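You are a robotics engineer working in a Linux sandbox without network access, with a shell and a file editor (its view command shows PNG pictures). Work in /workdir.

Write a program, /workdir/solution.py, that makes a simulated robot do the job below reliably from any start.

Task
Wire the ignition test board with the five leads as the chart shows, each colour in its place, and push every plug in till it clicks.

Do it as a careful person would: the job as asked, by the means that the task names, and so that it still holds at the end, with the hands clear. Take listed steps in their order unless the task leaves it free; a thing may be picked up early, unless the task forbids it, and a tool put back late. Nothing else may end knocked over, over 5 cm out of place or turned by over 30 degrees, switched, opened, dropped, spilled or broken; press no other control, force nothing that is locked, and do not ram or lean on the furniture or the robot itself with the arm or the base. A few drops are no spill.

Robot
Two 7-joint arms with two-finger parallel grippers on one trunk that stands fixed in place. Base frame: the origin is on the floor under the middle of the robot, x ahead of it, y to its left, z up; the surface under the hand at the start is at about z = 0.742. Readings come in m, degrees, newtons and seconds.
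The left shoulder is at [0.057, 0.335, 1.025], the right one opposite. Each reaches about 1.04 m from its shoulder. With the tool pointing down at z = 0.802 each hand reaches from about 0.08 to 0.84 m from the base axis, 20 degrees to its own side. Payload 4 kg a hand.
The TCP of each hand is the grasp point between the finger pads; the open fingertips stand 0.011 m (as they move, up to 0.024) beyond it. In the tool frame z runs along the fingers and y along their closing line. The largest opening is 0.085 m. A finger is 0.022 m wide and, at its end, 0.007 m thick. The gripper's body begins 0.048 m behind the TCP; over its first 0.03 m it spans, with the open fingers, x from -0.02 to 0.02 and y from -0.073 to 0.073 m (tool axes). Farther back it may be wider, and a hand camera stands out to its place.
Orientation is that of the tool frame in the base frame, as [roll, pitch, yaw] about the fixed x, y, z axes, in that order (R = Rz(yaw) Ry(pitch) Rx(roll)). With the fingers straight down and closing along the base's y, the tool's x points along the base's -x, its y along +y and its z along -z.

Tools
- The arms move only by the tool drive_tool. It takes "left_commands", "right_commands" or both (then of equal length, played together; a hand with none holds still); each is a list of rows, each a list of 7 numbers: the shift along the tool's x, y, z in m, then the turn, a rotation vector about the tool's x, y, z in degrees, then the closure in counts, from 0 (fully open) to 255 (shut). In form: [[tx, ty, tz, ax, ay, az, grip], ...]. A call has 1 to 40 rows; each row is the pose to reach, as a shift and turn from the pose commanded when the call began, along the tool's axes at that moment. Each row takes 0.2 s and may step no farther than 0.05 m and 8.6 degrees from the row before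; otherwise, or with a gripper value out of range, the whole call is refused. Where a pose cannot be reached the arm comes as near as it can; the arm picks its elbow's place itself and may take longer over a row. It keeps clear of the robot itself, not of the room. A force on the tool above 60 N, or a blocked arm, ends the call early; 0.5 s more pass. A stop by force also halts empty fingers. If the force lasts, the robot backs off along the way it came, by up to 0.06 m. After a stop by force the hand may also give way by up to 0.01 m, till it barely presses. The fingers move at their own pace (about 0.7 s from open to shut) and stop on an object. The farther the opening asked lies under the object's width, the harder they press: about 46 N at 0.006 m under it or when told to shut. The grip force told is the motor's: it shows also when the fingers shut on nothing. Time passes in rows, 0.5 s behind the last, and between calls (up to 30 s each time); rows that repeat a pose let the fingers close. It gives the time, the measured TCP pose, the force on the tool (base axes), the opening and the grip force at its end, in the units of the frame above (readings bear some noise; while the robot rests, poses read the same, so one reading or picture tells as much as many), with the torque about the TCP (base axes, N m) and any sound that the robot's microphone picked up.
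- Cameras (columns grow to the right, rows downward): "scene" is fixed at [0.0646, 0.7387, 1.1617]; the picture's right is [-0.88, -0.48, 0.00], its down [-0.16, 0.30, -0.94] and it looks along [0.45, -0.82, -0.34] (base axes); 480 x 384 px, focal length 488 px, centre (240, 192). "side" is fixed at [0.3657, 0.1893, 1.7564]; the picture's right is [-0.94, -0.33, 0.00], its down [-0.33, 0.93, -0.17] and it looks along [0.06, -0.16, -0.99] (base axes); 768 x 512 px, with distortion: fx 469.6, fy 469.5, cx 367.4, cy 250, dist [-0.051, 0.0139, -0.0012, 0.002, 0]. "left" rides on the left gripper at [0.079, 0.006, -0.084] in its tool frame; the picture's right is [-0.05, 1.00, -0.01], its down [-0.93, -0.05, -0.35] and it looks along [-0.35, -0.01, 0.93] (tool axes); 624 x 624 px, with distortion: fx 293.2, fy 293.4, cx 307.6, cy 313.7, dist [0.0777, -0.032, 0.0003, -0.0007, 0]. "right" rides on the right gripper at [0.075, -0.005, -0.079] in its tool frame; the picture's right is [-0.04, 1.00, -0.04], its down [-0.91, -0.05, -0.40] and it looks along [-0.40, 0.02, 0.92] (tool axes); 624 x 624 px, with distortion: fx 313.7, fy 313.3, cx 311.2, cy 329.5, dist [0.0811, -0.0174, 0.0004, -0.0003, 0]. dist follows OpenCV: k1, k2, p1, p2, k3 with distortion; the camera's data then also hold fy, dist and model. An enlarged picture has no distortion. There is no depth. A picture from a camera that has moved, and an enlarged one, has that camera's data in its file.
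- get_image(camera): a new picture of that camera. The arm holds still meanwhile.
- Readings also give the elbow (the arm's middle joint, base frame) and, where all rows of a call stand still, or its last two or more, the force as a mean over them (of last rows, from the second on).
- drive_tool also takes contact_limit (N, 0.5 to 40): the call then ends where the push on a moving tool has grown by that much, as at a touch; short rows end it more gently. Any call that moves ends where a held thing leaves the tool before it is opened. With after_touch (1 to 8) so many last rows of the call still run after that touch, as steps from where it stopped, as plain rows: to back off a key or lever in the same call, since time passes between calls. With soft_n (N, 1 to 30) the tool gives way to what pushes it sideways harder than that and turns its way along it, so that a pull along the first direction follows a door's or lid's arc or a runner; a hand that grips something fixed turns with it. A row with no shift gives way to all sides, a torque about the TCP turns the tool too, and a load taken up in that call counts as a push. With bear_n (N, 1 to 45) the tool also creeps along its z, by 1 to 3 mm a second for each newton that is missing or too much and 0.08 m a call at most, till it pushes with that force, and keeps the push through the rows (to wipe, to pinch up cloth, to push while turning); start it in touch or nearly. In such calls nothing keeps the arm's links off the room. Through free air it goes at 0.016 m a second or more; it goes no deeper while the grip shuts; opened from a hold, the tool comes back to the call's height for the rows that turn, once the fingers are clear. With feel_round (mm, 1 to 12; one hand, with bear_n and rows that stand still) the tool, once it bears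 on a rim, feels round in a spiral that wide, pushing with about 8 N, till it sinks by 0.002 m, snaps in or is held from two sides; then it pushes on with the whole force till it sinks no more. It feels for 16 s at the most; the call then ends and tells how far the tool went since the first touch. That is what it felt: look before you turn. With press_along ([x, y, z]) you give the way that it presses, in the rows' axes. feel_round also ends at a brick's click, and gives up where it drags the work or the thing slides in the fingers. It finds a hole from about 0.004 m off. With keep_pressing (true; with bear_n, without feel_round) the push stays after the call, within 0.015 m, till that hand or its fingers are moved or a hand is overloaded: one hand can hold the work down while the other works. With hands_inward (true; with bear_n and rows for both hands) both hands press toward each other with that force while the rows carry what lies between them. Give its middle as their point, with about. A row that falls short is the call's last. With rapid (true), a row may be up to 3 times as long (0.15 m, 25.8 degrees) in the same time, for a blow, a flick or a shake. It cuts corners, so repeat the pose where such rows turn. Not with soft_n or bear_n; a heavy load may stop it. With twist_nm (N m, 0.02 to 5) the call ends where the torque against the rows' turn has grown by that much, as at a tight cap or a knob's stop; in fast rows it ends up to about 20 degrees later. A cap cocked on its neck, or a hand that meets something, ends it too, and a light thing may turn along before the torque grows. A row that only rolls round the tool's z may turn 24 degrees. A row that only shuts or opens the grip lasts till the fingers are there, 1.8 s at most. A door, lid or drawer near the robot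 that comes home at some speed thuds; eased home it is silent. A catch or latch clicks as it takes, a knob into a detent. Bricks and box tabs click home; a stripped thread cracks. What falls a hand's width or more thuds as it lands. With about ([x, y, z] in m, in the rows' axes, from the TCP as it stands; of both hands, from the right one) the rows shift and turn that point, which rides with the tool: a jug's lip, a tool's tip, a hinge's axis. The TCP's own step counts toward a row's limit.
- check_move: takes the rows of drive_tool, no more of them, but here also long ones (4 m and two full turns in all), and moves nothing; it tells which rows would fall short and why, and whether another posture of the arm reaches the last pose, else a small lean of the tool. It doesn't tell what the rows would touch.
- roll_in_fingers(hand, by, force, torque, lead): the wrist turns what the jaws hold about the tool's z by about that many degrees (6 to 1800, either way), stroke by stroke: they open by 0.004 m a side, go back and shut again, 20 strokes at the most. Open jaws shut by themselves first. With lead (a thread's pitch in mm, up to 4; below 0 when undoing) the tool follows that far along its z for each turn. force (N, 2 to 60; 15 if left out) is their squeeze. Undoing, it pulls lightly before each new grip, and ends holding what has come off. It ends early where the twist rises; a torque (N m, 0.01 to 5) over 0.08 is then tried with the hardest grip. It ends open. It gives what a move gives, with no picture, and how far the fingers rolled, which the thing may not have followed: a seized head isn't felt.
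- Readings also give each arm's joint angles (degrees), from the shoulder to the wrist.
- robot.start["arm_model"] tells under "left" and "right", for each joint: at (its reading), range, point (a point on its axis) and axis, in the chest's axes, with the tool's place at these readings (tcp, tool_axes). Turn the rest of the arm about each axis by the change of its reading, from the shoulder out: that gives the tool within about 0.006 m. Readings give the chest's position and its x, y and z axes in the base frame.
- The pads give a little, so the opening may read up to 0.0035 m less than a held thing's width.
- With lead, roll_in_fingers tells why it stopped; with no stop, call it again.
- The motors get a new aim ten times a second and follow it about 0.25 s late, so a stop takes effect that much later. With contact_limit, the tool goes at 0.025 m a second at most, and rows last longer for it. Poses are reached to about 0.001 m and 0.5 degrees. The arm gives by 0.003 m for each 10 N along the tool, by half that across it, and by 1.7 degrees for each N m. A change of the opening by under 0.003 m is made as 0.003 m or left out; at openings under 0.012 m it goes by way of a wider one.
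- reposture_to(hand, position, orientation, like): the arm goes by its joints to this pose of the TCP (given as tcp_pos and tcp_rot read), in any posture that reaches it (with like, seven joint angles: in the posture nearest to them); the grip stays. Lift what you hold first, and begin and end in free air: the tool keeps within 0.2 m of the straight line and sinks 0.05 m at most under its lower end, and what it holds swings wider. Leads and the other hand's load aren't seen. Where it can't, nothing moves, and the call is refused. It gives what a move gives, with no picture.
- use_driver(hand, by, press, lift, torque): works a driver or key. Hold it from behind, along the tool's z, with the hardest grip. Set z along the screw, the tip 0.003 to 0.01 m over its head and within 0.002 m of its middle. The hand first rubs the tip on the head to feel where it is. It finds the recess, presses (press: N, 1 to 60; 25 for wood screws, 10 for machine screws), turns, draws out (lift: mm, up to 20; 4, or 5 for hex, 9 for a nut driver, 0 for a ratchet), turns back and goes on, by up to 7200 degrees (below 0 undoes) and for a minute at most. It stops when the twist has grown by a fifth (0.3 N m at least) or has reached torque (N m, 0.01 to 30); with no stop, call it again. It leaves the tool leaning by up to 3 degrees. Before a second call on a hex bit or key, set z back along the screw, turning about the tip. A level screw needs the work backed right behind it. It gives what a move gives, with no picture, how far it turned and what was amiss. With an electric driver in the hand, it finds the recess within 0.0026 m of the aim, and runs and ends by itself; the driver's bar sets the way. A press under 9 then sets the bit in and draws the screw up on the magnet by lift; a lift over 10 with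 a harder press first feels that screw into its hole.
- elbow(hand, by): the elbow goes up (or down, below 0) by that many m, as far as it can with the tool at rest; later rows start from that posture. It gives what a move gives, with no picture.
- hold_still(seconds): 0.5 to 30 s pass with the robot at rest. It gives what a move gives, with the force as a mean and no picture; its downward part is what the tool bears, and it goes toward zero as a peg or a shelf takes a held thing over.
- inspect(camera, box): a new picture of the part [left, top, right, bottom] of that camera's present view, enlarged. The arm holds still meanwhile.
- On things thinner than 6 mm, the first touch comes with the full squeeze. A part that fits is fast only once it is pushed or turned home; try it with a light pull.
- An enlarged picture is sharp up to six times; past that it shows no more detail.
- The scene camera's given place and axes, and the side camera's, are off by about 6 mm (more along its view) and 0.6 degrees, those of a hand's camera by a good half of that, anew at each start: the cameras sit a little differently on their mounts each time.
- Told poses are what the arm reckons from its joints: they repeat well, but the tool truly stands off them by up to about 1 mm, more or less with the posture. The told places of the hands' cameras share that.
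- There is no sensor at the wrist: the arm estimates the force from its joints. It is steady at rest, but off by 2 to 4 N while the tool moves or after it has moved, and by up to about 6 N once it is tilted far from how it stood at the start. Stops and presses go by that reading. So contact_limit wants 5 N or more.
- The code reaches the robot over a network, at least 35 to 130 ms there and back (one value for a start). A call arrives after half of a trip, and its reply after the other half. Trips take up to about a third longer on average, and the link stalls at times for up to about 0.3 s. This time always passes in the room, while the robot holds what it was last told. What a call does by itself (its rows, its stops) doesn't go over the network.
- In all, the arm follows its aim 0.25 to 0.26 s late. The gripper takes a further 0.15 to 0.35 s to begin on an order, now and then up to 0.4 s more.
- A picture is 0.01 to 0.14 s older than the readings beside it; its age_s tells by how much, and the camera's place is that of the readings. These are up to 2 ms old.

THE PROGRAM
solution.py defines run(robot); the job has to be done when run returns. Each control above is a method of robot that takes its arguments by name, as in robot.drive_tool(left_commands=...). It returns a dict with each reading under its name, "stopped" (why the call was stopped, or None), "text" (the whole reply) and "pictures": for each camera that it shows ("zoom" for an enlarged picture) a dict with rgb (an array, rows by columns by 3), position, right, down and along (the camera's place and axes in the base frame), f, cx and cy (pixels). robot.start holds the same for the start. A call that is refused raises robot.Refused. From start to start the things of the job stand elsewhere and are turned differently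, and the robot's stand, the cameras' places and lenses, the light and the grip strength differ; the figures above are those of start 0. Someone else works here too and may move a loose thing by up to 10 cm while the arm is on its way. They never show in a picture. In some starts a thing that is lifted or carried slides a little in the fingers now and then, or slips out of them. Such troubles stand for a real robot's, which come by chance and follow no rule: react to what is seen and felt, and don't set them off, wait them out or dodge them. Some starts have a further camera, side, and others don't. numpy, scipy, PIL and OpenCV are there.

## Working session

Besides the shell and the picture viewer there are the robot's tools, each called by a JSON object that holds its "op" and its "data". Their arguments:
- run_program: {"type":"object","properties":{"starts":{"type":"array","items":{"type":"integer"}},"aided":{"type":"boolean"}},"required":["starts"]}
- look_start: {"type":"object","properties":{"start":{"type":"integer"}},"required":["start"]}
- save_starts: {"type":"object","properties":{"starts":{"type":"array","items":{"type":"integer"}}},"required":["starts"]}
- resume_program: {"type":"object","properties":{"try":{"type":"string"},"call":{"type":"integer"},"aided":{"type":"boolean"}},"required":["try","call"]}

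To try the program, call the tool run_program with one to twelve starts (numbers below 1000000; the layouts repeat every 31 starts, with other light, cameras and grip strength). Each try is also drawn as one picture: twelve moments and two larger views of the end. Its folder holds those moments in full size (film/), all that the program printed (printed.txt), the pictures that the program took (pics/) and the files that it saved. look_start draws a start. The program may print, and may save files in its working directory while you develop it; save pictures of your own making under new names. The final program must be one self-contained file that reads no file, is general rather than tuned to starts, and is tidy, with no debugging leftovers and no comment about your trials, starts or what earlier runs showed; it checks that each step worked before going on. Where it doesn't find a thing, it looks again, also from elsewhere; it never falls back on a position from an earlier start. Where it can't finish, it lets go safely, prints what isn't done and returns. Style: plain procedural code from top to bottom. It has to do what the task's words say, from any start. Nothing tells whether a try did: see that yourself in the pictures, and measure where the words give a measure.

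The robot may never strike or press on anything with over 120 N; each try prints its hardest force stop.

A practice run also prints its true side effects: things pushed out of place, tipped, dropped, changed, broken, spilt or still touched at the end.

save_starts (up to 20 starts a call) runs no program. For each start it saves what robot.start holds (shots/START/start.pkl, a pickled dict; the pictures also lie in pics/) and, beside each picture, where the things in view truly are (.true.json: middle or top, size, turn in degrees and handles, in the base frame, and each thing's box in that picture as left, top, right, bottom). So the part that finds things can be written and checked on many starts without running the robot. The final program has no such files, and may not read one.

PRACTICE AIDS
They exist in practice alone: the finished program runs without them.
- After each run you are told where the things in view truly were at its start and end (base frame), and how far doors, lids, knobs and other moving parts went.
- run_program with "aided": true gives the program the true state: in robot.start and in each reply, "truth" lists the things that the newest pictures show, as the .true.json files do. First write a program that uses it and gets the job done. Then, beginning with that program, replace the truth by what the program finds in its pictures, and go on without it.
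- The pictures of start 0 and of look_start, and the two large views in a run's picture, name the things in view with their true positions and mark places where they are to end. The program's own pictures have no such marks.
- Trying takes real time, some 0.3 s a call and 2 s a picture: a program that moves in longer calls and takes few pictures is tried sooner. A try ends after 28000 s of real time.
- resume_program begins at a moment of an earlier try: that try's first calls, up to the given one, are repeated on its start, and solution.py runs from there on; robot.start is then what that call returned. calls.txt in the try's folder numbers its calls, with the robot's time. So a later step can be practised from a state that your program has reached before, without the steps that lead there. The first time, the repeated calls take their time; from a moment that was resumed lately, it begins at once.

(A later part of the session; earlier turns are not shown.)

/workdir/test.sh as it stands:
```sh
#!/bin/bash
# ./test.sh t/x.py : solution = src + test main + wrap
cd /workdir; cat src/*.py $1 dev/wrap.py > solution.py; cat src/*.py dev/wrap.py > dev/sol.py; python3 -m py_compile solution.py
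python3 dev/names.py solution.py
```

```bash
cd /workdir && cat src/60_insert.py
```

```text
# ---------------------------------------------------------------- plugging in

def pin_pose(job, held, socket, offset):
    """The hand's pose with the plug square to the board and its pin's end offset from a socket."""
    board = job["board"]
    axes = tool_axes(board[3], lean_of(held))
    return socket_points(board)[socket] + frame(board[3]) @ offset - axes @ held["pin"], axes


def sits_well(job, held):
    """Whether the plug can go home as it is held, before the fingers meet the board."""
    corner = np.array([-PAD_HALF, 0, FINGERTIP])
    free = (held["pin"] - corner) @ held["axes"][:, 0] - PIN_LENGTH * job["board"][4]
    return 2 < lean_of(held) < 33 and free > 0 and held["middle"][2] < FINGERTIP + 0.002


def look_at_held(job, hand, held):
    tcp, axes = pose_of(job, hand)
    return look_at(job, hand, tcp + axes @ (held["middle"] + held["pin"]) / 2, 0.039)


def locate_socket(job, hand, held, socket):
    """Bring the pin before a socket, placing the board by what this hand sees. Gives the last picture."""
    camera_side = job["camera"][hand]["mount"][0][1] + job["correction"][hand][0]
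    board = np.r_[job["board"][:2], job["table"], job["board"][3:]]
    sightings = []
    for offset, near in (([-0.04, 0.02, 0.11], False), ([-0.035, 0.38 * camera_side, 0.01], True),
                         ([-0.012, 0.3 * camera_side, 0], True)):
        caution = {"contact_limit": 6} if near and not sightings else {}
        arrived = move(job, hand, [pin_pose(job, held, socket, offset)], 0.015, **caution)
        view = look_at_held(job, hand, held) if near else look_at(job, hand, socket_points(board)[socket], 0.11)
        sightings += [seen for seen in match_holes(view, job["board"], 0.004 if sightings else 0.008)
                      if seen[2] not in job["seated"]]
        if sightings:
            job["board"] = fit_board(board, sightings, np.array([0.005, 0.005, 0.0008, 0.5, 0]))
        elif near:
            return None
    log('socket', [int(k) for _, _, k in sightings], (job['board'] - board) * [1000, 1000, 1000, 1, 0], np.abs(hole_errors(job['board'], sightings)).max())  #DEV
    return view if arrived and any(seen[2] == socket for seen in sightings) else None


def holding_poses(job, hand, socket):
    """Poses in which this hand's shut fingers stand on the front of the board's top, near a socket first."""
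    board = job["board"]
    pusher = cKDTree(hand_at(insertion_pose(job, socket, 4)))
    stances = []
    for tilt, turn in itertools.product((14, 22, 30, 38, 46), (45, 65, 85, 30)):
        axes = tool_axes(board[3] - turn * SIDES[hand], tilt)
        tcp = PAD_HALF * np.sin(np.radians(tilt)) * UP - FINGERTIP * axes[:, 2]
        stances.append((tcp, axes, hand_at((tcp, axes), 0)))
    lefts = np.arange(*CASE[:, 1] + [0.015, -0.015], 0.007)
    offered = []
    for left in sorted(lefts, key=lambda left: abs(left - SOCKETS[socket] - 0.045 * SIDES[hand])):
        if any(abs(left - other) < 0.03 for other in offered) or len(offered) > 5:
            continue
        for into, (tcp, axes, outside) in itertools.product((0.032, 0.026, 0.02), stances):
            spot = from_board(board, board[4] * np.array([into, left, CASE[1, 2]]))
            if (stretch(job, hand, (spot + tcp + 0.03 * UP, axes)) < WRIST_REACH - 0.025
                    and board_clearance(job, spot + outside, PARTS) > 0.005
                    and pusher.query(spot + outside - 0.008 * heading(board[3]))[0].min() > 0.015):
                offered.append(left)
                yield spot + tcp, axes
                break


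def touch_board(job, hand, socket):
    """Set this hand's shut fingers on the board, beside a socket. They hold it only if they felt its top."""
    job["grip"][hand] = 255
    for point, axes in holding_poses(job, hand, socket):
        if travel(job, hand, (point + 0.03 * UP, axes)):
            stopped = not drive(job, hand, [(point - 0.008 * UP, axes)], 0.003, contact_limit=6)
            log('touched', stopped, (pose_of(job, hand)[0] - point) * 1000)  #DEV
            if pose_of(job, hand)[0][2] < point[2] + 0.005:
                job["hold"] = 1 if stopped or pose_of(job, hand)[0][2] > point[2] - 0.004 else 0
                job["hold_idle"], job["drawn"] = force_of(job, hand), 0.0
                return


def hold_board(job, hand, force):
    """If this hand is on the board, it keeps pressing it down and toward the robot, at least so hard.

    Where a lighter hold shows that it pulls less than its fingers' friction allows, it also draws back a little.
    """
    if not 0 < job["hold"] < force:
        return
    yaw = job["board"][3]
    pull, _, down = (force_of(job, hand) - job["hold_idle"]) @ frame(yaw)
    job["hold"] = force
    job["drawn"] = np.clip(HOLD_FRICTION - pull / down, 0, 0.45) * force / DRAW_STIFFNESS if down > 10 else 0.0
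    for rows in (1 if down > 10 else 3, 4, 3):
        point, axes = job["aim"][hand]
        if drive(job, hand, [(point - job["drawn"] * heading(yaw), axes)] * rows, bear_n=force, keep_pressing=True,
                 press_along=(-heading(yaw, HOLD_SLOPE) @ axes).tolist()) or job["knocked"]:
            break
        job["drawn"], job["aim"][OTHER[hand]] = 0.0, pose_of(job, OTHER[hand])
    log('holding', force, job["drawn"], (force_of(job, hand) - job["hold_idle"]) @ frame(job['board'][3]))  #DEV


def pin_place(job, hand, pin, socket):
    """Where the pin's end is from a socket's mouth: (in, to the left, up)."""
    tcp, axes = pose_of(job, hand)
    return (tcp + axes @ pin - socket_points(job["board"])[socket]) @ frame(job["board"][3])


def popped(job):
    return "pop" in job["heard"]


def clicked(job):
    return ("snap" in job["heard"] or "click" in job["heard"]) and not popped(job)


def ease_off(job, hand, idle, **options):
    """Lessen the push on the plug to a few newtons, without ever pulling on it."""
    inward = heading(job["board"][3])
    point, axes = job["aim"][hand]
    strains = [point - pose_of(job, hand)[0], (idle - force_of(job, hand)) / PUSH_STIFFNESS]
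    excess = max((strains @ inward).min() - 4 / PUSH_STIFFNESS, 0)
    drive(job, hand, [(point - part * excess * inward, axes) for part in (0.5, 1, 1)], 0.05, **options)


def stop_pushing(job, hand, idle):
    """Ease the push on the plug. A hand that holds the board comes off it in step with that."""
    helper = OTHER[hand]
    if not job["hold"]:
        ease_off(job, hand, idle)
        return
    point, axes = job["aim"][helper]
    away = (heading(job["board"][3], HOLD_SLOPE) * job["hold"] / HOLD_STIFFNESS
            + heading(job["board"][3]) * job["drawn"])
    rows = [row_to((point, axes), (point + shift, axes), 255)
            for shift in (0.7 * away, away + 0.015 * UP, away + 0.04 * UP)]
    ease_off(job, hand, idle, **{helper + "_commands": rows})
    job["hold"], job["aim"][helper] = 0, pose_of(job, helper)


def feel_for_hole(job, hand, pin, idle):
    """Feel round on the socket's rim till the pin sinks in, then set the plug square and free of strain."""
    ease_off(job, hand, idle)
    square = job["aim"][hand][1]
    drive(job, hand, [job["aim"][hand]] * 6, bear_n=9, feel_round=4,
          press_along=(heading(job["board"][3]) @ square).tolist())
    tcp, axes = pose_of(job, hand)
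    job["aim"][hand] = tcp + (idle - force_of(job, hand)) / PUSH_STIFFNESS, axes
    drive(job, hand, [(tcp + (axes - square) @ pin, square)])


def push(job, hand, pin, socket, idle):
    """Push on stroke by stroke, rocking a tight plug a little, till it clicks or goes no farther."""
    inward, across, _ = frame(job["board"][3]).T
    for _ in range(24):
        force, depth, home = (idle - force_of(job, hand)) @ inward, pin_place(job, hand, pin, socket)[0], clicked(job)
        log('push %.1f' % (depth * 1000), np.round((force_of(job, hand) - idle) @ frame(job['board'][3]), 1), np.round((force_of(job, OTHER[hand]) - job.get('hold_idle', 0)) @ frame(job['board'][3])) if job['hold'] else '')  #DEV
        if force > (18 if home else 46 if depth > PAST_RIM else 24) or depth > PAST_SEAT:
            return
        if force > 12 and not home:
            hold_board(job, OTHER[hand], FIRM_HOLD)
        point, axes = job["aim"][hand]
        stroke = []
        for pitch in (0, 1.5, 3, 1.5, 0, -1.5, 0.25) if force > 19 else (0.25,):
            turned = Rotation.from_rotvec(-pitch * across, degrees=True).as_matrix() @ axes
            stroke.append((point + (axes - turned) @ pin + 0.0027 * inward + 0.0003 * UP, turned))
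        if job["knocked"] or not drive(job, hand, stroke, 0.0015) or home:
            return


def enter(job, hand, pin, socket):
    """Set the pin into a socket's mouth. Gives the force read before, or None if the hand was knocked aside."""
    inward = heading(job["board"][3])
    trim(job, hand, socket_points(job["board"])[socket] - 0.003 * inward, pin, 0.0005)
    idle = force_of(job, hand)
    point, axes = job["aim"][hand]
    drive(job, hand, [(point + 0.011 * inward, axes)], 0.0015, contact_limit=10)
    place = pin_place(job, hand, pin, socket)
    log('entered', place[0], place[1:], force_of(job, hand) - idle)  #DEV
    return idle if place[0] > -0.005 and np.linalg.norm(place[1:]) < 0.005 else None


def push_home(job, hand, pin, socket, idle):
    """Push a plug on till it clicks. Where the board gives way, the other hand comes and holds it."""
    inward, helper = heading(job["board"][3]), OTHER[hand]
    job["heard"], job["knocked"] = "", False
    if job["slides"] > 3 or socket in job["seated"]:
        touch_board(job, helper, socket)
    for least in (ON_RIM, PAST_RIM, PAST_RIM):
        hold_board(job, helper, LIGHT_HOLD)
        if socket not in job["seated"] and pin_place(job, hand, pin, socket)[0] < least and not job["knocked"]:
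            feel_for_hole(job, hand, pin, idle)
            log('felt', pin_place(job, hand, pin, socket)[0])  #DEV
        push(job, hand, pin, socket, idle)
        force, depth = (idle - force_of(job, hand)) @ inward, pin_place(job, hand, pin, socket)[0]
        gives_way = depth > PAST_SEAT and force > 4 and job["hold"] < FIRM_HOLD
        if clicked(job) or job["knocked"] or depth > PAST_RIM and not gives_way:
            break
        if gives_way:
            log('gives way', socket, force, job['hold'])  #DEV
            job["slides"], job["board_in_doubt"] = job["slides"] + (2 if force < 14 else 1), True
            job["board"][:3] += (depth - PIN_LENGTH / 2) * inward
            hold_board(job, helper, FIRM_HOLD)
            if not job["hold"]:
                ease_off(job, hand, idle)
                touch_board(job, helper, socket)
            if not job["hold"]:
                break
    stop_pushing(job, hand, idle)
    log('eased', pin_place(job, hand, pin, socket)[0], (force_of(job, hand) - idle) @ frame(job['board'][3]))  #DEV
    if clicked(job):
        job["home"].add(socket)
    job["board_in_doubt"] |= not clicked(job) or job["knocked"] or pin_place(job, hand, pin, socket)[0] > PAST_SEAT


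def insert(job, hand, pin, socket):
    """Put the held plug into the socket before it. False if it stayed out, and is drawn back."""
    idle = enter(job, hand, pin, socket)
    if idle is not None:
        push_home(job, hand, pin, socket, idle)
        is_in = PAST_RIM < pin_place(job, hand, pin, socket)[0] < PAST_SEAT
        if clicked(job) or is_in and not popped(job) and not job["knocked"]:
            return True
    job["board_in_doubt"] = True
    point, axes = job["aim"][hand]
    return not drive(job, hand, [(point - 0.025 * heading(job["board"][3]), axes)], 0.003, contact_limit=8)


def has_slid(job, hand, view, held):
    """Whether the plug sits otherwise in the fingers than it did."""
    seen = fit_held(job, label_colours(job, view), held, with_pin=False)
    tcp, axes = view["tool"]
    pins = tcp + [held["pin"], seen["pin"]] @ axes.T
    slid = np.linalg.norm(np.diff(project(view, pins), axis=0)) / pixels_per_metre(view, pins[0])
    log('slid', slid, seen['support'], lean_of(seen))  #DEV
    return slid > 0.0012 or not holds_body(job, hand)


def plug_in(job, hand, held, socket, other_end):
    """Take the held plug to a socket and push it in, or else lay it down. The hand ends empty."""
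    standoff = [-0.085, 0, 0.035]
    goal = pin_pose(job, held, socket, standoff)
    far_socket = sum(job["chart"][COLOURS[held["colour"]]]) - socket
    arrived = (other_end is None and lay_out(job, hand, held["colour"], goal, far_socket)
               or carry(job, hand, goal, other_end))
    for _ in range(3):
        seen = arrived and not job["board_in_doubt"] and held_plug(job, hand, held)
        if not seen or not sits_well(job, seen):
            break
        held = seen
        view = locate_socket(job, hand, held, socket)
        if view is None:
            job["board_in_doubt"] = True
            break
        if not has_slid(job, hand, view, held):
            move(job, hand, [pin_pose(job, held, socket, [-0.003, 0, 0])])
            if insert(job, hand, held["pin"], socket):
                job["seated"][socket] = held["colour"]
                let_go(job, hand, then=0)
                rest(job, OTHER[hand])
                return
        rest(job, OTHER[hand])
        arrived = move(job, hand, [pin_pose(job, held, socket, standoff)], 0.015)
    if job["reading"][hand + "_width"] > 0.001:
        lay_down(job, hand, pin_pose(job, held, socket, standoff)[0], [hand], other_end, tilt=laying_tilt(held))
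    else:
        let_go(job, hand)


def press_in(job, socket, middle):
    """Push again on a plug that stands out of its socket, holding its body or, in turn, its tail."""
    board, hand = job["board"], pusher_for(job, socket)
    inward = heading(board[3])
    job["presses"][socket] += 1
    back = 0.004 if job["presses"][socket] % 2 else BODY_HALF * board[4] + PAD_HALF + 0.002
    rest(job, OTHER[hand])
    for tilt in (24, 33, 14):
        grip = {"tip": middle - back * inward - 0.007 * UP, "axes": tool_axes(board[3], tilt), "opening": 0.025}
        if hover(job, hand, grip):
            if (close_on(job, hand, grip) or 0) > 0.003:
                tcp, axes = pose_of(job, hand)
                pin = (middle + (BODY_HALF + PIN_LENGTH) * board[4] * inward - tcp) @ axes
                push_home(job, hand, pin, socket, force_of(job, hand))
            let_go(job, hand, then=0)
            rest(job, OTHER[hand])
            return


def seated_plug(job, hand, socket):
    """The middle of the plug in a socket as this hand's camera sees it, or None."""
    board = job["board"]
    inward = heading(board[3])
    middle = socket_points(board)[socket] - BODY_HALF * board[4] * inward
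    view = label_colours(job, look_at(job, hand, middle, 0.04))

    def doubts(pose):
        return np.r_[(pose[:3] - middle) @ frame(board[3]) / [0.01, 0.003, 0.0003],
                     (pose[3:] - [board[3], 0, 20]) / [2, 1, 40]]

    guesses = [{"colour": job["seated"][socket], "pose": np.r_[middle + depth * inward, board[3], 0, roll]}
               for depth in (0, -0.006, 0.006) for roll in (0, 45)]
    best = max((fit_plug(job, [view], guess, doubts, with_pin=False) for guess in guesses),
               key=lambda fit: fit["support"])
    log('seat', socket, (best['pose'][:3] - middle) @ frame(board[3]) * 1000, best['pose'][3:], best['support'])  #DEV
    return best["pose"][:3] if best["support"] > 0.3 else None


def seated_plugs(job):
    """The middles of the plugs that are seen in their sockets."""
    board, middles = job["board"], {}
    for hand, side in SIDES.items():
        rest(job, OTHER[hand])
        job["grip"][hand] = 0
        pose = from_board(board, [-0.06, 0.02 + 0.135 * side, 0.18]), tool_axes(board[3], 8)
        travel(job, hand, within_reach(job, hand, pose))
        for socket in job["seated"]:
            if (SOCKETS[socket] - 0.02) * side > 0:
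                middles[socket] = seated_plug(job, hand, socket)
    return {socket: middle for socket, middle in middles.items() if middle is not None}


def standing_out(board, middle):
    return -to_board(board, middle)[0] - BODY_HALF * board[4]


def board_by_plugs(job, middles):
    """The board whose face fits the row of the latched plugs."""
    def changed(change):
        return job["board"] + np.r_[0.004 * change[0] * heading(job["board"][3]), change[1], 0]

    def misses(change):
        return np.r_[[1000 * standing_out(changed(change), middles[socket])
                      for socket in job["home"] & set(middles)], change]

    return changed(least_squares(misses, [0, 0], loss="soft_l1").x)


def check_seats(job):
    """Look at each plug in the board, and press on those that stand out of the row or never clicked."""
    for _ in range(3):
        middles = seated_plugs(job)
        row = board_by_plugs(job, middles)
        if len(middles) < 4 or np.abs(socket_points(row) - socket_points(job["board"])).max() < 0.004:
            break
        job["board"] = row
    if len(job["seated"]) - len(middles) > 2:
        job["board_in_doubt"] = True
        return
    job["seated"] = {socket: job["seated"][socket] for socket in middles}
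    allowed = {socket: min(0.0007 * presses, 0.002) for socket, presses in enumerate(job["presses"]) if presses}
    allowed.update({socket: 0.0035 for socket in job["home"]})
    job["home"] = {socket for socket, middle in middles.items() if standing_out(row, middle) < allowed.get(socket, -1)}
    for socket in unlatched(job):
        press_in(job, socket, middles[socket])


def unlatched(job):
    """The sockets whose plugs are in, but still want pressing."""
    return [socket for socket in job["seated"] if socket not in job["home"] and job["presses"][socket] < 6]
```

```bash
cd /workdir && cat src/90_main.py; cat dev/row.py; cat dev/lg.sh; ls runs | tail -20
```

```text
# ---------------------------------------------------------------- the job

def begin(robot):
    start = robot.start
    job = {"robot": robot, "reading": start, "heard": "", "aim": {}, "camera": {}, "shoulder": {},
           "grip": {hand: 0 for hand in SIDES}, "correction": {hand: np.zeros(6) for hand in SIDES},
           "tip_offset": {hand: 0.0 for hand in SIDES}, "wood": np.array([120.0, 100.0, 70.0]),
           "seated": {}, "home": set(), "presses": [0] * len(SOCKETS), "setbacks": [],
           "hold": 0, "slides": 0, "knocked": False, "board_in_doubt": False}
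    for hand in SIDES:
        tcp, axes = job["aim"][hand] = pose_of(job, hand)
        view = job["camera"][hand] = look(job, hand)
        view["mount"] = (view["told"][0] - tcp) @ axes, view["told"][1] @ axes
        job["shoulder"][hand] = np.add(start["chest position"], start["arm_model"][hand]["point"][1])
    _DBG['job'] = job  #DEV
    return job


def prepare(job):
    """Calibrate the cameras, find the board and read its chart. Gives what went wrong, if anything."""
    for hand in SIDES:
        reset_posture(job, hand)
    for hand in SIDES:
        for yaw in (30, -30, 0):
            if calibrate(job, hand):
                break
            travel(job, hand, (rest_pose(hand)[0], tool_axes(yaw, -15)))
    if not find_board(job):
        return "the board's sockets were not found"
    job["chart"] = read_chart(job)
    if job["chart"] is None:
        return "the chart could not be read"
    overview(job)
    for hand in SIDES:
        feel_table(job, hand)
    return None


def free_sockets(job, colour):
    return [socket for socket in job["chart"][COLOURS[colour]] if socket not in job["seated"]]


def note_setback(job, plug, kind):
    kind != 'cord' and log('setback', kind)  #DEV
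    job["setbacks"].append((plug["colour"], plug["pose"][:2], kind))


def setbacks(job, plug, kind):
    """How often this has gone wrong with a plug where it now lies."""
    return sum(colour == plug["colour"] and what == kind and np.linalg.norm(place - plug["pose"][:2]) < 0.009
               for colour, place, what in job["setbacks"])


def loose_plugs(job, colour):
    plugs = [plug for plug in job["scene"]["plugs"] if plug["colour"] == colour
             and not is_seated(job, plug) and setbacks(job, plug, "unseen") < 2]
    plugs.sort(key=lambda plug: 0.4 * setbacks(job, plug, "unseen") - plug["score"])
    return plugs[:len(free_sockets(job, colour))]


def seated_end(job, colour):
    """The plug of this lead that is in the board already, or None."""
    board = job["board"]
    middles = socket_points(board) - BODY_HALF * board[4] * heading(board[3])
    return next(({"colour": colour, "pose": np.r_[middles[socket], board[3], 0, 0]}
                 for socket, seated in job["seated"].items() if seated == colour), None)


def best_move(job, colour):
    """The easiest way to take a plug of this lead to one of its sockets: (cost, plug, socket, hand)."""
    moves = []
    for plug in loose_plugs(job, colour):
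        for socket in free_sockets(job, colour):
            for hand in SIDES:
                grip = plan_grip(job, hand, plug, job["scene"]["beads"], socket, 0)
                cost = 0 if grip else 9
                grip = grip or plan_grip(job, hand, plug, job["scene"]["beads"], None, 0)
                cost += min(grip["cost"], 4 + grip["cost"] / 30) if grip else 9
                cost += 4 * setbacks(job, plug, "blocked") + 2 * setbacks(job, plug, "missed")
                cost += 12 * np.linalg.norm(plug["pose"][:3] - socket_points(job["board"])[socket])
                cost += 3 * np.linalg.norm(plug["pose"][:3] - job["shoulder"][hand])
                cost += push_effort(job, hand, socket)
                moves.append((cost, plug, socket, hand))
    return min(moves, key=lambda move: move[0], default=(40, None, None, None))


def hindrance(job, colour):
    """How much this lead, once plugged in, would be in the way: a wide bow leaves room inside it."""
    board = job["board"]
    ends = SOCKETS[job["chart"][COLOURS[colour]]] * board[4]
    cost = -15 * np.ptp(ends)
    for other in set(range(len(COLOURS))) - {colour}:
        places = [to_board(board, plug["pose"][:3]) for plug in loose_plugs(job, other)]
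        cost += 0.7 * sum(into > -0.2 and np.abs(ends - left).min() < 0.035 for into, left, _ in places) ** 2
    return cost


def work_on(job, colour):
    """One go at a lead: seat a plug of it, or make one easier to grip."""
    _, plug, socket, hand = best_move(job, colour)
    seated = seated_end(job, colour)
    other_end = seated["pose"][:3] if seated else None
    if plug is None:
        end = seated or cord_end(job, colour)
        if end:
            draw_clear(job, end, free_sockets(job, colour)[0], other_end, from_far_end=True)
        return
    log('TAKE', COLOURS[colour], to_board(job['board'], plug['pose'][:3]), plug['pose'][3], socket, hand)  #DEV
    seen = measure_plug(job, hand, plug)
    log('truth', [(t['centre'], t['yaw'] + 90, t['tilt']) for t in truth() if t['name'] == COLOURS[colour] + ' plug'])  #DEV
    if seen is None:
        note_setback(job, plug, "unseen")
        return
    pin = from_plug(seen["pose"], [BODY_HALF + PIN_LENGTH / 2, 0, 0])
    for own in free_sockets(job, colour):
        if np.linalg.norm(pin - socket_points(job["board"])[own]) < 0.012:
            job["seated"][own] = colour
            return
    for target in (socket, None):
        grip = plan_grip(job, hand, seen, job["scene"]["beads"], target)
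        log('grip', target, grip and {a: round(float(b), 4) for a, b in grip.items() if a not in ('axes', 'tip')})  #DEV
        if grip and grip["blocked"] < 3 + 8 * max(setbacks(job, plug, "blocked") - 1, 0) \
                and setbacks(job, plug, "missed") % 3 < 2:
            held = pick_up(job, hand, seen, grip)
            if held is None:
                note_setback(job, plug, "missed")
            elif target is not None:
                plug_in(job, hand, held, socket, other_end)
            elif seated:
                lay_down(job, hand, seen["pose"][:3], {hand, pusher_for(job, socket)}, other_end,
                         tilt=laying_tilt(held))
            else:
                spread_out(job, hand, colour, socket, tilt=laying_tilt(held))
            return
    note_setback(job, plug, "missed" if setbacks(job, plug, "missed") % 3 == 2 else "blocked")
    if best_move(job, colour)[1] is plug or setbacks(job, plug, "blocked") != 1:
        draw_clear(job, seen, socket, other_end)


def wire(job):
    """Work on the leads, one after the other, till all plugs are seen to be home."""
    goes = np.zeros(len(COLOURS))
    shifts = [(0, 0), (0, 0), (-0.04, 0.07), (0.04, -0.07)]
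    fruitless = most = lost = 0
    for _ in range(60):
        disturbed = job["board_in_doubt"] or job["knocked"] or popped(job)
        if disturbed:
            job["heard"], job["knocked"] = "", False
            lost = 0 if find_board(job) else lost + 1
        if lost > 2:
            return
        if disturbed and job["seated"] or unlatched(job) or len(job["seated"]) == 2 * len(COLOURS):
            check_seats(job)
        if unlatched(job) or job["board_in_doubt"]:
            continue
        unfinished = [colour for colour in range(len(COLOURS)) if free_sockets(job, colour)]
        if not unfinished or fruitless > 15:
            return
        overview(job, shifts[fruitless % len(shifts)])
        if not disturbed and not board_stands(job):
            job["board_in_doubt"] = True
            continue
        log('scene', ' '.join('%s%.2f' % (COLOURS[p['colour']][0], p['score']) for p in job['scene']['plugs'] if not is_seated(job, p)))  #DEV
        colour = min(unfinished, key=lambda colour: best_move(job, colour)[0] / 2 + hindrance(job, colour)
                     + 20 * len(free_sockets(job, colour)) + goes[colour] ** 2)
        work_on(job, colour)
        job["board"][2] = job["table"]
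        fruitless, goes[colour] = (0, 0) if len(job["seated"]) > most else (fruitless + 1, goes[colour] + 1)
        most = max(len(job["seated"]), most)


def run(robot):
    job = begin(robot)
    trouble = prepare(job)
    if trouble is None:
        wire(job)
    for hand in sorted(SIDES, key=lambda hand: job["aim"][hand][0][2]):
        job["grip"][hand] = 0
        rest(job, hand)
    if trouble:
        print(f"Not done: no lead is plugged in, because {trouble}.")
        return
    for colour, sockets in job["chart"].items():
        for socket in set(sockets) - job["home"]:
            print(f"Not done: the {colour} lead is not home in socket {socket + 1} from the left.")
    print(f"{len(job['home'])} of {2 * len(COLOURS)} plugs are home.")
import sys,re,numpy as np
S=np.array([260,190,120,80,40,0,-40,-95,-135,-190,-230])/1000
want=dict(zip([0,1,2,3,5,6,7,8,9,10],"yellow blue yellow blue green orange orange red green red".split()))
for line in sys.stdin:
    if not line.strip(): continue
    name=line.split(':')[0]
    P=[(m[0],np.array([float(v) for v in m[1].split(',')])) for m in re.findall(r'(\w+) plug middle \[([^\]]*)\]',line)]
    P.sort(key=lambda p:-p[1][1])
    ok=[p[0] for p in P]==list(want.values())
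    X=np.array([p[1] for p in P]); s=S[list(want)]
    A=np.c_[s,np.ones(10)]; c=np.linalg.lstsq(A,X,rcond=None)[0]; r=X-A@c
    d=c[0]/np.linalg.norm(c[0]); n=np.array([d[1],-d[0],0])
    print(name,'order',ok,'size %.3f'%np.linalg.norm(c[0]),'in mm',np.round(r@n*1000,1),'max other %.1f'%(1000*max(abs(r@d).max(),abs(r[:,2]).max())))
#!/bin/bash
# dev/lg.sh RUN from to  (call numbers)
awk -v a=${2:-0} -v b=${3:-99999} '{n=substr($1,2)+0} n>=a && n<=b' /workdir/runs/$1/log.txt | grep -v "] push \|] truth${4:+\\|$4}" | sed "s/array(//g; s/np.float64//g; s/  */ /g; s/stopped in row//; s/the force on the tool changed by as much.*/limit/; s/'//g; s/\(\.[0-9][0-9][0-9]\)[0-9]*/\1/g; s/\([1-9][0-9]*\.[0-9]\)[0-9]*/\1/g" | cut -c1-170
052_start23
052_start24
052_start25
053_start18
053_start21
054_start49
054_start52
055_start18
055_start21
056_start21
057_start21
058_start21
059_start101
059_start102
059_start126
059_start21
060_start102
060_start126
060_start18
060_start21
```

```bash
cd /workdir && grep -n "TAKE\|gives way\|snap\|holding\|touched" runs/060_start21/log.txt | sed "s/array(//g; s/np.float64//g; s/  */ /g" | cut -c1-150 | head -80
```

```text
11:[65] TAKE yellow [-0.096 0.244 0.0103] 17.0010 0 left
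34:[101] gives way 0 15.8614 0
36:[105] touched True [-0.1134 -0.4764 0.2154]
37:[106] holding 25 0.0000 [ 4.271 -3.712 19.1 ]
42:[110] holding 45 0.0069 [17.5633 -1.9444 30. ]
58:[161] touched True [-0.278 0.4146 -0.499 ]
59:[162] holding 25 0.0000 [ 4.7303 -2.7192 19.8 ]
64:[166] holding 45 0.0096 [20.3778 -0.8925 28.8 ]
70:[172] heard snap
74:[183] TAKE yellow [-0.104 0.132 0.0103] -33.8922 2 left
94:[221] gives way 2 17.4686 0
96:[225] touched True [-0.1061 0.828 -0.5424]
97:[226] holding 25 0.0000 [ 3.1802 -4.1008 21. ]
102:[230] holding 45 0.0120 [21.3647 -2.4595 28. ]
108:[236] heard snap
115:[273] TAKE green [-0.226 0.276 0.0056] 14.9145 5 left
133:[313] heard snap
138:[325] TAKE green [-0.138 -0.118 0.0103] -22.5117 9 right
151:[368] TAKE green [-0.096 -0.184 0.0103] -75.0117 9 right
163:[407] TAKE green [-0.216 -0.096 0.0056] -112.5117 9 right
182:[445] gives way 9 12.4718 0
184:[449] touched True [-0.3097 3.0816 -0.3318]
185:[450] holding 25 0.0000 [ 5.8622 0.5241 13.5 ]
190:[454] holding 45 0.0025 [11.7685 -0.2852 23.5 ]
196:[460] heard snap
205:[497] TAKE red [-0.108 0.06 0.0056] -43.0680 8 right
218:[531] touched True [-0.5941 -0.478 -0.6989]
219:[532] holding 25 0.0000 [ 4.1155 0.8442 15.6 ]
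225:[537] holding 45 0.0069 [19.6347 -4.6152 22.3 ]
231:[543] heard snap
236:[556] TAKE red [-0.116 -0.214 0.0103] -42.9564 10 right
248:[590] touched True [-0.3628 0.3628 -0.388 ]
249:[591] holding 25 0.0000 [ 3.6076 2.1623 15.1 ]
254:[595] holding 45 0.0094 [18.7636 -4.4123 20.8 ]
261:[602] heard snap
266:[615] TAKE blue [-0.064 -0.112 0.0056] -27.9334 3 right
274:[632] TAKE blue [-0.094 -0.076 0.0056] -27.9334 3 right
287:[667] touched True [ 1.5955 -1.1113 -0.6591]
288:[668] holding 25 0.0000 [ 5.7268 0.065 17.5 ]
295:[674] holding 45 0.0050 [18.8709 -2.2932 23.3 ]
301:[680] heard snap
306:[694] TAKE blue [-0.1 0.174 0.0103] 54.7545 1 left
319:[726] touched True [ 0.9801 -1.9583 -0.2502]
320:[727] holding 25 0.0000 [ 2.8786 -3.6543 20.6 ]
326:[732] holding 45 0.0117 [19.4035 -2.3712 26.9 ]
347:[790] touched True [ 0.5152 -0.3185 -0.599 ]
348:[791] holding 25 0.0000 [ 5.6576 -5.0449 22.9 ]
353:[795] holding 45 0.0084 [17.6918 -2.6554 30.4 ]
372:[852] touched True [-0.1084 -0.3032 -0.599 ]
373:[853] holding 25 0.0000 [ 4.8378 -3.9807 20.1 ]
378:[857] holding 45 0.0090 [17.6887 -4.3022 30.1 ]
396:[912] touched True [ 0.6437 -0.5422 -0.399 ]
397:[913] holding 25 0.0000 [ 4.8582 -5.2923 20.5 ]
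402:[917] holding 45 0.0085 [16.401 -3.8076 28.5 ]
419:[965] TAKE orange [-0.032 -0.156 0.0103] -0.3366 7 right
427:[982] TAKE orange [-0.018 -0.176 0.0056] -22.8366 7 right
435:[999] TAKE orange [-0.042 -0.15 0.0216] 7.1634 7 right
447:[1039] TAKE orange [-0.042 -0.052 0.0103] -60.3366 7 right
460:[1076] touched True [ 0.5899 -0.7971 -0.5663]
461:[1077] holding 25 0.0000 [ 5.9312 -0.2471 15.1 ]
468:[1083] holding 45 0.0038 [19.8803 -2.5344 24.2 ]
473:[1088] heard snap
478:[1101] TAKE orange [-0.12 0.008 0.0056] 59.7661 6 right
490:[1135] touched True [-0.6392 -0.0896 -0.3347]
491:[1136] holding 25 0.0000 [ 5.7623 -1.1686 16.6 ]
498:[1142] holding 45 0.0041 [20.1156 -3.6004 22.5 ]
504:[1148] heard snap
```

```bash
cd /workdir && cat dev/resume.py dev/wrap.py dev/pl.sh; ls t; grep -n "def pusher_for" -A14 src/*.py; grep -n "def push_effort" -A14 src/*.py; grep -n "def insertion_pose" -A10 src/*.py
```

```text
"""dev/resume.py t/x.py RUN:CALL ... : solution = src + embedded job states (picked by time) + test + wrap"""
import sys,pickle,base64,zlib,os
sys.path.insert(0,'dev')
os.system('cat src/*.py dev/wrap.py > dev/sol.py')
from rp import *
states={}
for a in sys.argv[2:]:
    d,n=a.split(':'); R=Run(d); job=R.job(int(n))
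    t=job['reading']['time']; key=(t,tuple(job['reading']['left_tcp_pos']),tuple(job['reading']['right_tcp_pos']))
    nxt=pickle.loads(R.C[int(n)][3]); job.update(nxt)
    for k in ('robot','reading'): job.pop(k)
    for v in job['camera'].values(): v['rgb']=np.zeros_like(v['rgb'])
    states[key]=job
blob=base64.b64encode(zlib.compress(pickle.dumps(states))).decode()
open('/tmp/emb.py','w').write('''

def resumed(robot):
    import pickle,base64,zlib
    states=pickle.loads(zlib.decompress(base64.b64decode(%r)))
    s=robot.start
    key=min(states,key=lambda k:np.abs(np.subtract(k[1]+k[2],s['left_tcp_pos']+s['right_tcp_pos'])).sum())
    job=dict(states[key],robot=robot,reading=s); _DBG['job']=job
    log('resumed',key,s['time'],s['left_tcp_pos'],s['right_tcp_pos'])
    return job
'''%blob+open(sys.argv[1]).read())
os.system('./test.sh /tmp/emb.py')


import pickle, time, types, traceback
_LOG = []
_CALLS = []
_DBG = {}
def log(*a):
    with np.printoptions(precision=4, suppress=True, linewidth=200):
        _LOG.append('[%d] ' % len(_CALLS) + ' '.join('%.4f' % x if isinstance(x, (float, np.floating)) else str(x) for x in a))
def truth():
    for c in reversed(_CALLS):
        if isinstance(c[2], dict) and c[2].get('pictures') and c[2].get('truth'): return c[2]['truth']
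    return []
def _strip(r):
    return {k: ({c: {a: b for a, b in p.items() if a != 'rgb'} for c, p in v.items()} if k == 'pictures' else v) for k, v in r.items()}
_run = run
def run(robot):
    def wrapped(name):
        def call(**kw):
            try:
                r = getattr(robot, name)(**kw)
            except robot.Refused as e:
                _CALLS.append((name, kw, 'refused ' + str(e))); log('REFUSED', name, str(e)[:200]); raise
            snap = pickle.dumps({k: v for k, v in _DBG.get('job', {}).items() if k not in ('robot', 'reading', 'camera', 'scene', 'pads')})
            _CALLS.append((name, kw, _strip(r), snap))
            if r.get('stopped'): log('stop', r['stopped'][:110])
            if r.get('heard'): log('heard', r['heard'])
            if name == 'check_move' and 'fall short' in r['text']: log(r['text'][:200])
            return r
        return call
    proxy = types.SimpleNamespace(start=robot.start, Refused=robot.Refused, **{n: wrapped(n) for n in ('drive_tool', 'get_image', 'inspect', 'check_move', 'reposture_to', 'hold_still', 'elbow')})
    t0 = time.process_time()
    try:
        _run(proxy)
    except Exception:
        log(traceback.format_exc()); raise
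    finally:
        log('cpu', time.process_time() - t0)
        if not _DBG.get('replay'):
            open('log.txt', 'w').write('\n'.join(_LOG) + '\n')
            pickle.dump((_strip(robot.start), _CALLS), open('calls.pkl', 'wb'))
#!/bin/bash
grep -a "push\|holding\|touched\|eased\|seat \|board\|heard\|gives\|blocked;\|passed" /workdir/runs/$1/log.txt | awk -v a=${2:-0} -v b=${3:-99999} '{n=substr($1,2)+0} n>=a && n<=b' | sed "s/array(//g; s/np.float64//g; s/  */ /g; s/'//g; s/\(\.[0-9][0-9][0-9]\)[0-9]*/\1/g; s/\([1-9][0-9]*\.[0-9]\)[0-9]*/\1/g" | cut -c1-130
hang.py
hold.py
keep.py
lim.py
lim3.py
pad.pkl
padfit.py
padfit2.py
pads.py
res.py
res2.py
wig.py
wig2.py
wig3.py
wig4.py
wig5.py
wig6.py
wig7.py
wig8.py
wig_head.py
x.py
src/50_grip.py:62:def pusher_for(job, socket):
src/50_grip.py-63-    return min(SIDES, key=lambda hand: (not can_push(job, hand, socket, 24), push_effort(job, hand, socket)))
src/50_grip.py-64-
src/50_grip.py-65-
src/50_grip.py-66-def plan_grip(job, hand, plug, beads, socket=None, margin=0.0012):
src/50_grip.py-67-    """The best grip on a plug's body, fit for that socket if one is given."""
src/50_grip.py-68-    table, size = job["board"][2], job["board"][4]
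src/50_grip.py-69-    middle, (yaw, pitch, roll) = plug["pose"][:3], plug["pose"][3:]
src/50_grip.py-70-    if not can_turn_to(job, hand, middle, yaw):
src/50_grip.py-71-        return None
src/50_grip.py-72-    beads = beads_around(job, plug, beads)
src/50_grip.py-73-    width = 2 * size * (BODY_ROUND + (BODY_RADIUS - BODY_ROUND) * np.abs(heading(roll)).sum())
src/50_grip.py-74-    best = None
src/50_grip.py-75-    for lean, lean_cost in ((9, 0), (6, 0.4), (16, 0.6), (24, 1.5)):
src/50_grip.py-76-        tilt = float(np.clip(lean + pitch, -20, 35))
src/50_grip.py:58:def push_effort(job, hand, socket):
src/50_grip.py-59-    return 3 * stretch(job, hand, insertion_pose(job, socket, 9)) - 4 * SOCKETS[socket] * SIDES[hand]
src/50_grip.py-60-
src/50_grip.py-61-
src/50_grip.py-62-def pusher_for(job, socket):
src/50_grip.py-63-    return min(SIDES, key=lambda hand: (not can_push(job, hand, socket, 24), push_effort(job, hand, socket)))
src/50_grip.py-64-
src/50_grip.py-65-
src/50_grip.py-66-def plan_grip(job, hand, plug, beads, socket=None, margin=0.0012):
src/50_grip.py-67-    """The best grip on a plug's body, fit for that socket if one is given."""
src/50_grip.py-68-    table, size = job["board"][2], job["board"][4]
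src/50_grip.py-69-    middle, (yaw, pitch, roll) = plug["pose"][:3], plug["pose"][3:]
src/50_grip.py-70-    if not can_turn_to(job, hand, middle, yaw):
src/50_grip.py-71-        return None
src/50_grip.py-72-    beads = beads_around(job, plug, beads)
src/50_grip.py:46:def insertion_pose(job, socket, tilt):
src/50_grip.py-47-    """About where the hand is when it has pushed a plug home."""
src/50_grip.py-48-    axes = tool_axes(job["board"][3], tilt)
src/50_grip.py-49-    return socket_points(job["board"])[socket] - 0.012 * heading(job["board"][3]) - FINGERTIP * axes[:, 2], axes
src/50_grip.py-50-
src/50_grip.py-51-
src/50_grip.py-52-def can_push(job, hand, socket, tilt):
src/50_grip.py-53-    """Whether this hand reaches a socket and leaves the other hand room to hold the board."""
src/50_grip.py-54-    return (SOCKETS[socket] * SIDES[hand] > -0.125
src/50_grip.py-55-            and stretch(job, hand, insertion_pose(job, socket, tilt)) < WRIST_REACH - 0.022)
src/50_grip.py-56-
```

```bash
cd /workdir && dev/pl.sh 060_start21 720 930 | head -120; ls runs/060_start21 runs/060_start21/film | head -40
```

```text
[726] touched True [ 0.980 -1.9 -0.250]
[727] holding 25 0.000 [ 2.8 -3.6 20.6 ]
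[727] push 4.3 [0.3 0.4 0.1] [ 3. -4. 21.]
[728] push 4.2 [-5.9 1.7 2.1] [ 3. -5. 25.]
[729] push 4.4 [-10.3 1.8 3.7] [ 4. -5. 25.]
[730] push 6.5 [-11.1 2.1 2.7] [ 4. -5. 25.]
[731] push 7.7 [-15.6 3.3 3.8] [ 4. -4. 24.]
[732] holding 45 0.011 [19.4 -2.3 26.9 ]
[733] push 7.8 [-20.3 4.4 5. ] [21. -4. 37.]
[734] push 9.3 [-19.3 3.9 5.9] [20. -6. 39.]
[735] push 10.8 [-21.6 5.5 5.2] [20. -6. 39.]
[736] push 13.0 [-21.3 4.6 4.7] [20. -6. 39.]
[737] push 15.0 [-22.7 4.2 6.7] [21. -6. 39.]
[738] push 17.3 [-24.3 5. 6.6] [21. -5. 38.]
[739] push 19.4 [-24.7 5.5 6.5] [22. -6. 38.]
[740] eased 0.019 [-4.2 1.5 0.4 ]
[762] board [ 0.552 -0.125 0.731 -17.3 0.939] err 0.298 7
[767] seat 0 [-0.77 -0.284 0.124] [-17.8 1.1 5.2] 0.964
[768] seat 2 [-1.0 -0.123 0.131] [-17.2 1.2 -1.6] 0.963
[769] seat 3 [-0.313 -0.099 0.077] [-17.1 0.951 -5.4] 0.963
[770] seat 1 [-4.3 -1.0 0.001] [-14.9 0.871 2.0] 0.963
[775] seat 5 [-0.786 -0.213 0.032] [-17.5 1.0 7.0] 0.927
[776] seat 9 [-0.636 0.065 0.059] [-17.0 1.0 -3.0] 0.963
[777] seat 8 [-0.618 -0.099 0.072] [-17.1 1.1 -1.7] 0.962
[778] seat 10 [-0.704 0.134 0.101] [-16.5 1.2 -7.5] 0.939
[790] touched True [ 0.515 -0.318 -0.599 ]
[791] holding 25 0.000 [ 5.6 -5.0 22.9 ]
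[791] push 9.7 [ 1.1 -1.4 0.1] [ 6. -5. 23.]
[792] push 9.7 [-5.3 -0.6 1.4] [ 7. -5. 26.]
[793] push 9.7 [-9.4 0.2 3.1] [ 7. -5. 25.]
[794] push 9.8 [-14.9 -0.7 4.1] [ 7. -5. 25.]
[795] holding 45 0.008 [17.6 -2.6 30.4 ]
[796] push 10.0 [-20. 0.3 5.3] [20. -4. 39.]
[797] push 11.6 [-23.1 1.8 5.4] [19. -6. 41.]
[798] push 13.4 [-22.7 2.2 5.4] [19. -6. 41.]
[799] push 15.6 [-25.9 2.7 7.6] [20. -6. 40.]
[800] push 17.8 [-29.2 3.3 8.4] [20. -7. 42.]
[801] push 19.7 [-28.8 3.2 6.8] [21. -7. 41.]
[802] eased 0.020 [-8.2 0.351 0.5 ]
[822] board [ 0.547 -0.123 0.731 -21.9 0.939] err 0.341 7
[827] seat 0 [-1.0 -0.489 0.111] [-22.3 1.0 5.1] 0.964
[828] seat 2 [-1.2 -0.124 0.145] [-21.7 1.4 -1.7] 0.963
[829] seat 3 [-0.475 -0.063 0.047] [-21.7 0.825 -5.4] 0.963
[830] seat 1 [-3.4 -1.1 -0.031] [-19.3 0.675 2.2] 0.963
[835] seat 5 [-0.572 0.048 0.046] [-22.0 1.0 7.4] 0.915
[836] seat 9 [-0.373 0.009 0.057] [-21.4 1.0 -2.8] 0.963
[837] seat 8 [-0.359 -0.060 0.059] [-21.7 1.1 -1.8] 0.962
[838] seat 10 [-0.270 0.069 0.096] [-21.0 1.2 -7.2] 0.951
[852] touched True [-0.108 -0.303 -0.599 ]
[853] holding 25 0.000 [ 4.8 -3.9 20.1 ]
[853] push 10.7 [ 0.6 0.3 -0.1] [ 5. -4. 20.]
[854] push 10.7 [-5.6 0.2 0.6] [ 5. -7. 24.]
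[855] push 10.6 [-10.1 0.6 2.4] [ 6. -6. 23.]
[856] push 10.6 [-15.3 1.1 4.3] [ 6. -6. 23.]
[857] holding 45 0.009 [17.6 -4.3 30.1 ]
[858] push 10.8 [-20.5 1.7 4.9] [21. -6. 39.]
[859] push 12.4 [-19.7 2.6 3.9] [20. -6. 39.]
[860] push 14.7 [-21.4 3.6 4.9] [21. -6. 38.]
[861] push 17.6 [-20.8 4.1 4.9] [21. -6. 39.]
[862] push 20.3 [-21.4 3.7 4.4] [22. -6. 39.]
[863] eased 0.020 [-7.1 2.1 0.3 ]
[883] board [ 0.543 -0.121 0.731 -26.3 0.939] err 0.306 7
[888] seat 0 [-1.0 -0.385 0.105] [-26.8 1.0 5.0] 0.964
[889] seat 2 [-1.1 0.083 0.138] [-26.2 1.3 -1.7] 0.963
[890] seat 3 [-0.393 0.200 0.035] [-26.3 0.715 -5.2 ] 0.963
[891] seat 1 [-3.4 -0.770 0.026] [-24.3 1.1 2.2] 0.963
[896] seat 5 [-0.742 0.047 0.018] [-26.5 1.0 7.4] 0.915
[897] seat 9 [-0.629 0.199 0.024] [-25.8 0.630 -2.3] 0.963
[898] seat 8 [-0.581 0.065 0.055] [-26.2 1.2 -1.6 ] 0.962
[899] seat 10 [-0.609 0.246 0.088] [-25.6 1.0 -7.2] 0.926
[912] touched True [ 0.643 -0.542 -0.399 ]
[913] holding 25 0.000 [ 4.8 -5.2 20.5 ]
[913] push 10.7 [ 0.8 -0. -0.3] [ 5. -5. 20.]
[914] push 10.7 [-5.7 0.7 0.7] [ 6. -5. 23.]
[915] push 10.7 [-10. 1.7 2.3] [ 6. -5. 23.]
[916] push 10.7 [-15.5 1.3 4. ] [ 6. -5. 22.]
[917] holding 45 0.008 [16.4 -3.8 28.5 ]
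[918] push 11.1 [-21.4 1.7 6.9] [19. -6. 38.]
[919] push 12.9 [-22.8 3.1 6. ] [19. -7. 38.]
[920] push 14.7 [-24.1 1. 5.1] [19. -6. 37.]
[921] push 17.2 [-24.4 0.4 4.4] [20. -6. 37.]
[922] push 19.0 [-26.5 4.3 5.8] [20. -6. 37.]
[923] eased 0.019 [-4.4 2.9 -1.2 ]
runs/060_start21:
calls.pkl
calls.txt
film
film.png
log.txt
pics
printed.txt
solution.py

runs/060_start21/film:
00_0s.png
01_62s.png
02_99s.png
03_195s.png
04_309s.png
05_429s.png
06_661s.png
07_877s.png
08_1094s.png
09_1347s.png
10_1575s.png
11_1919s.png
```

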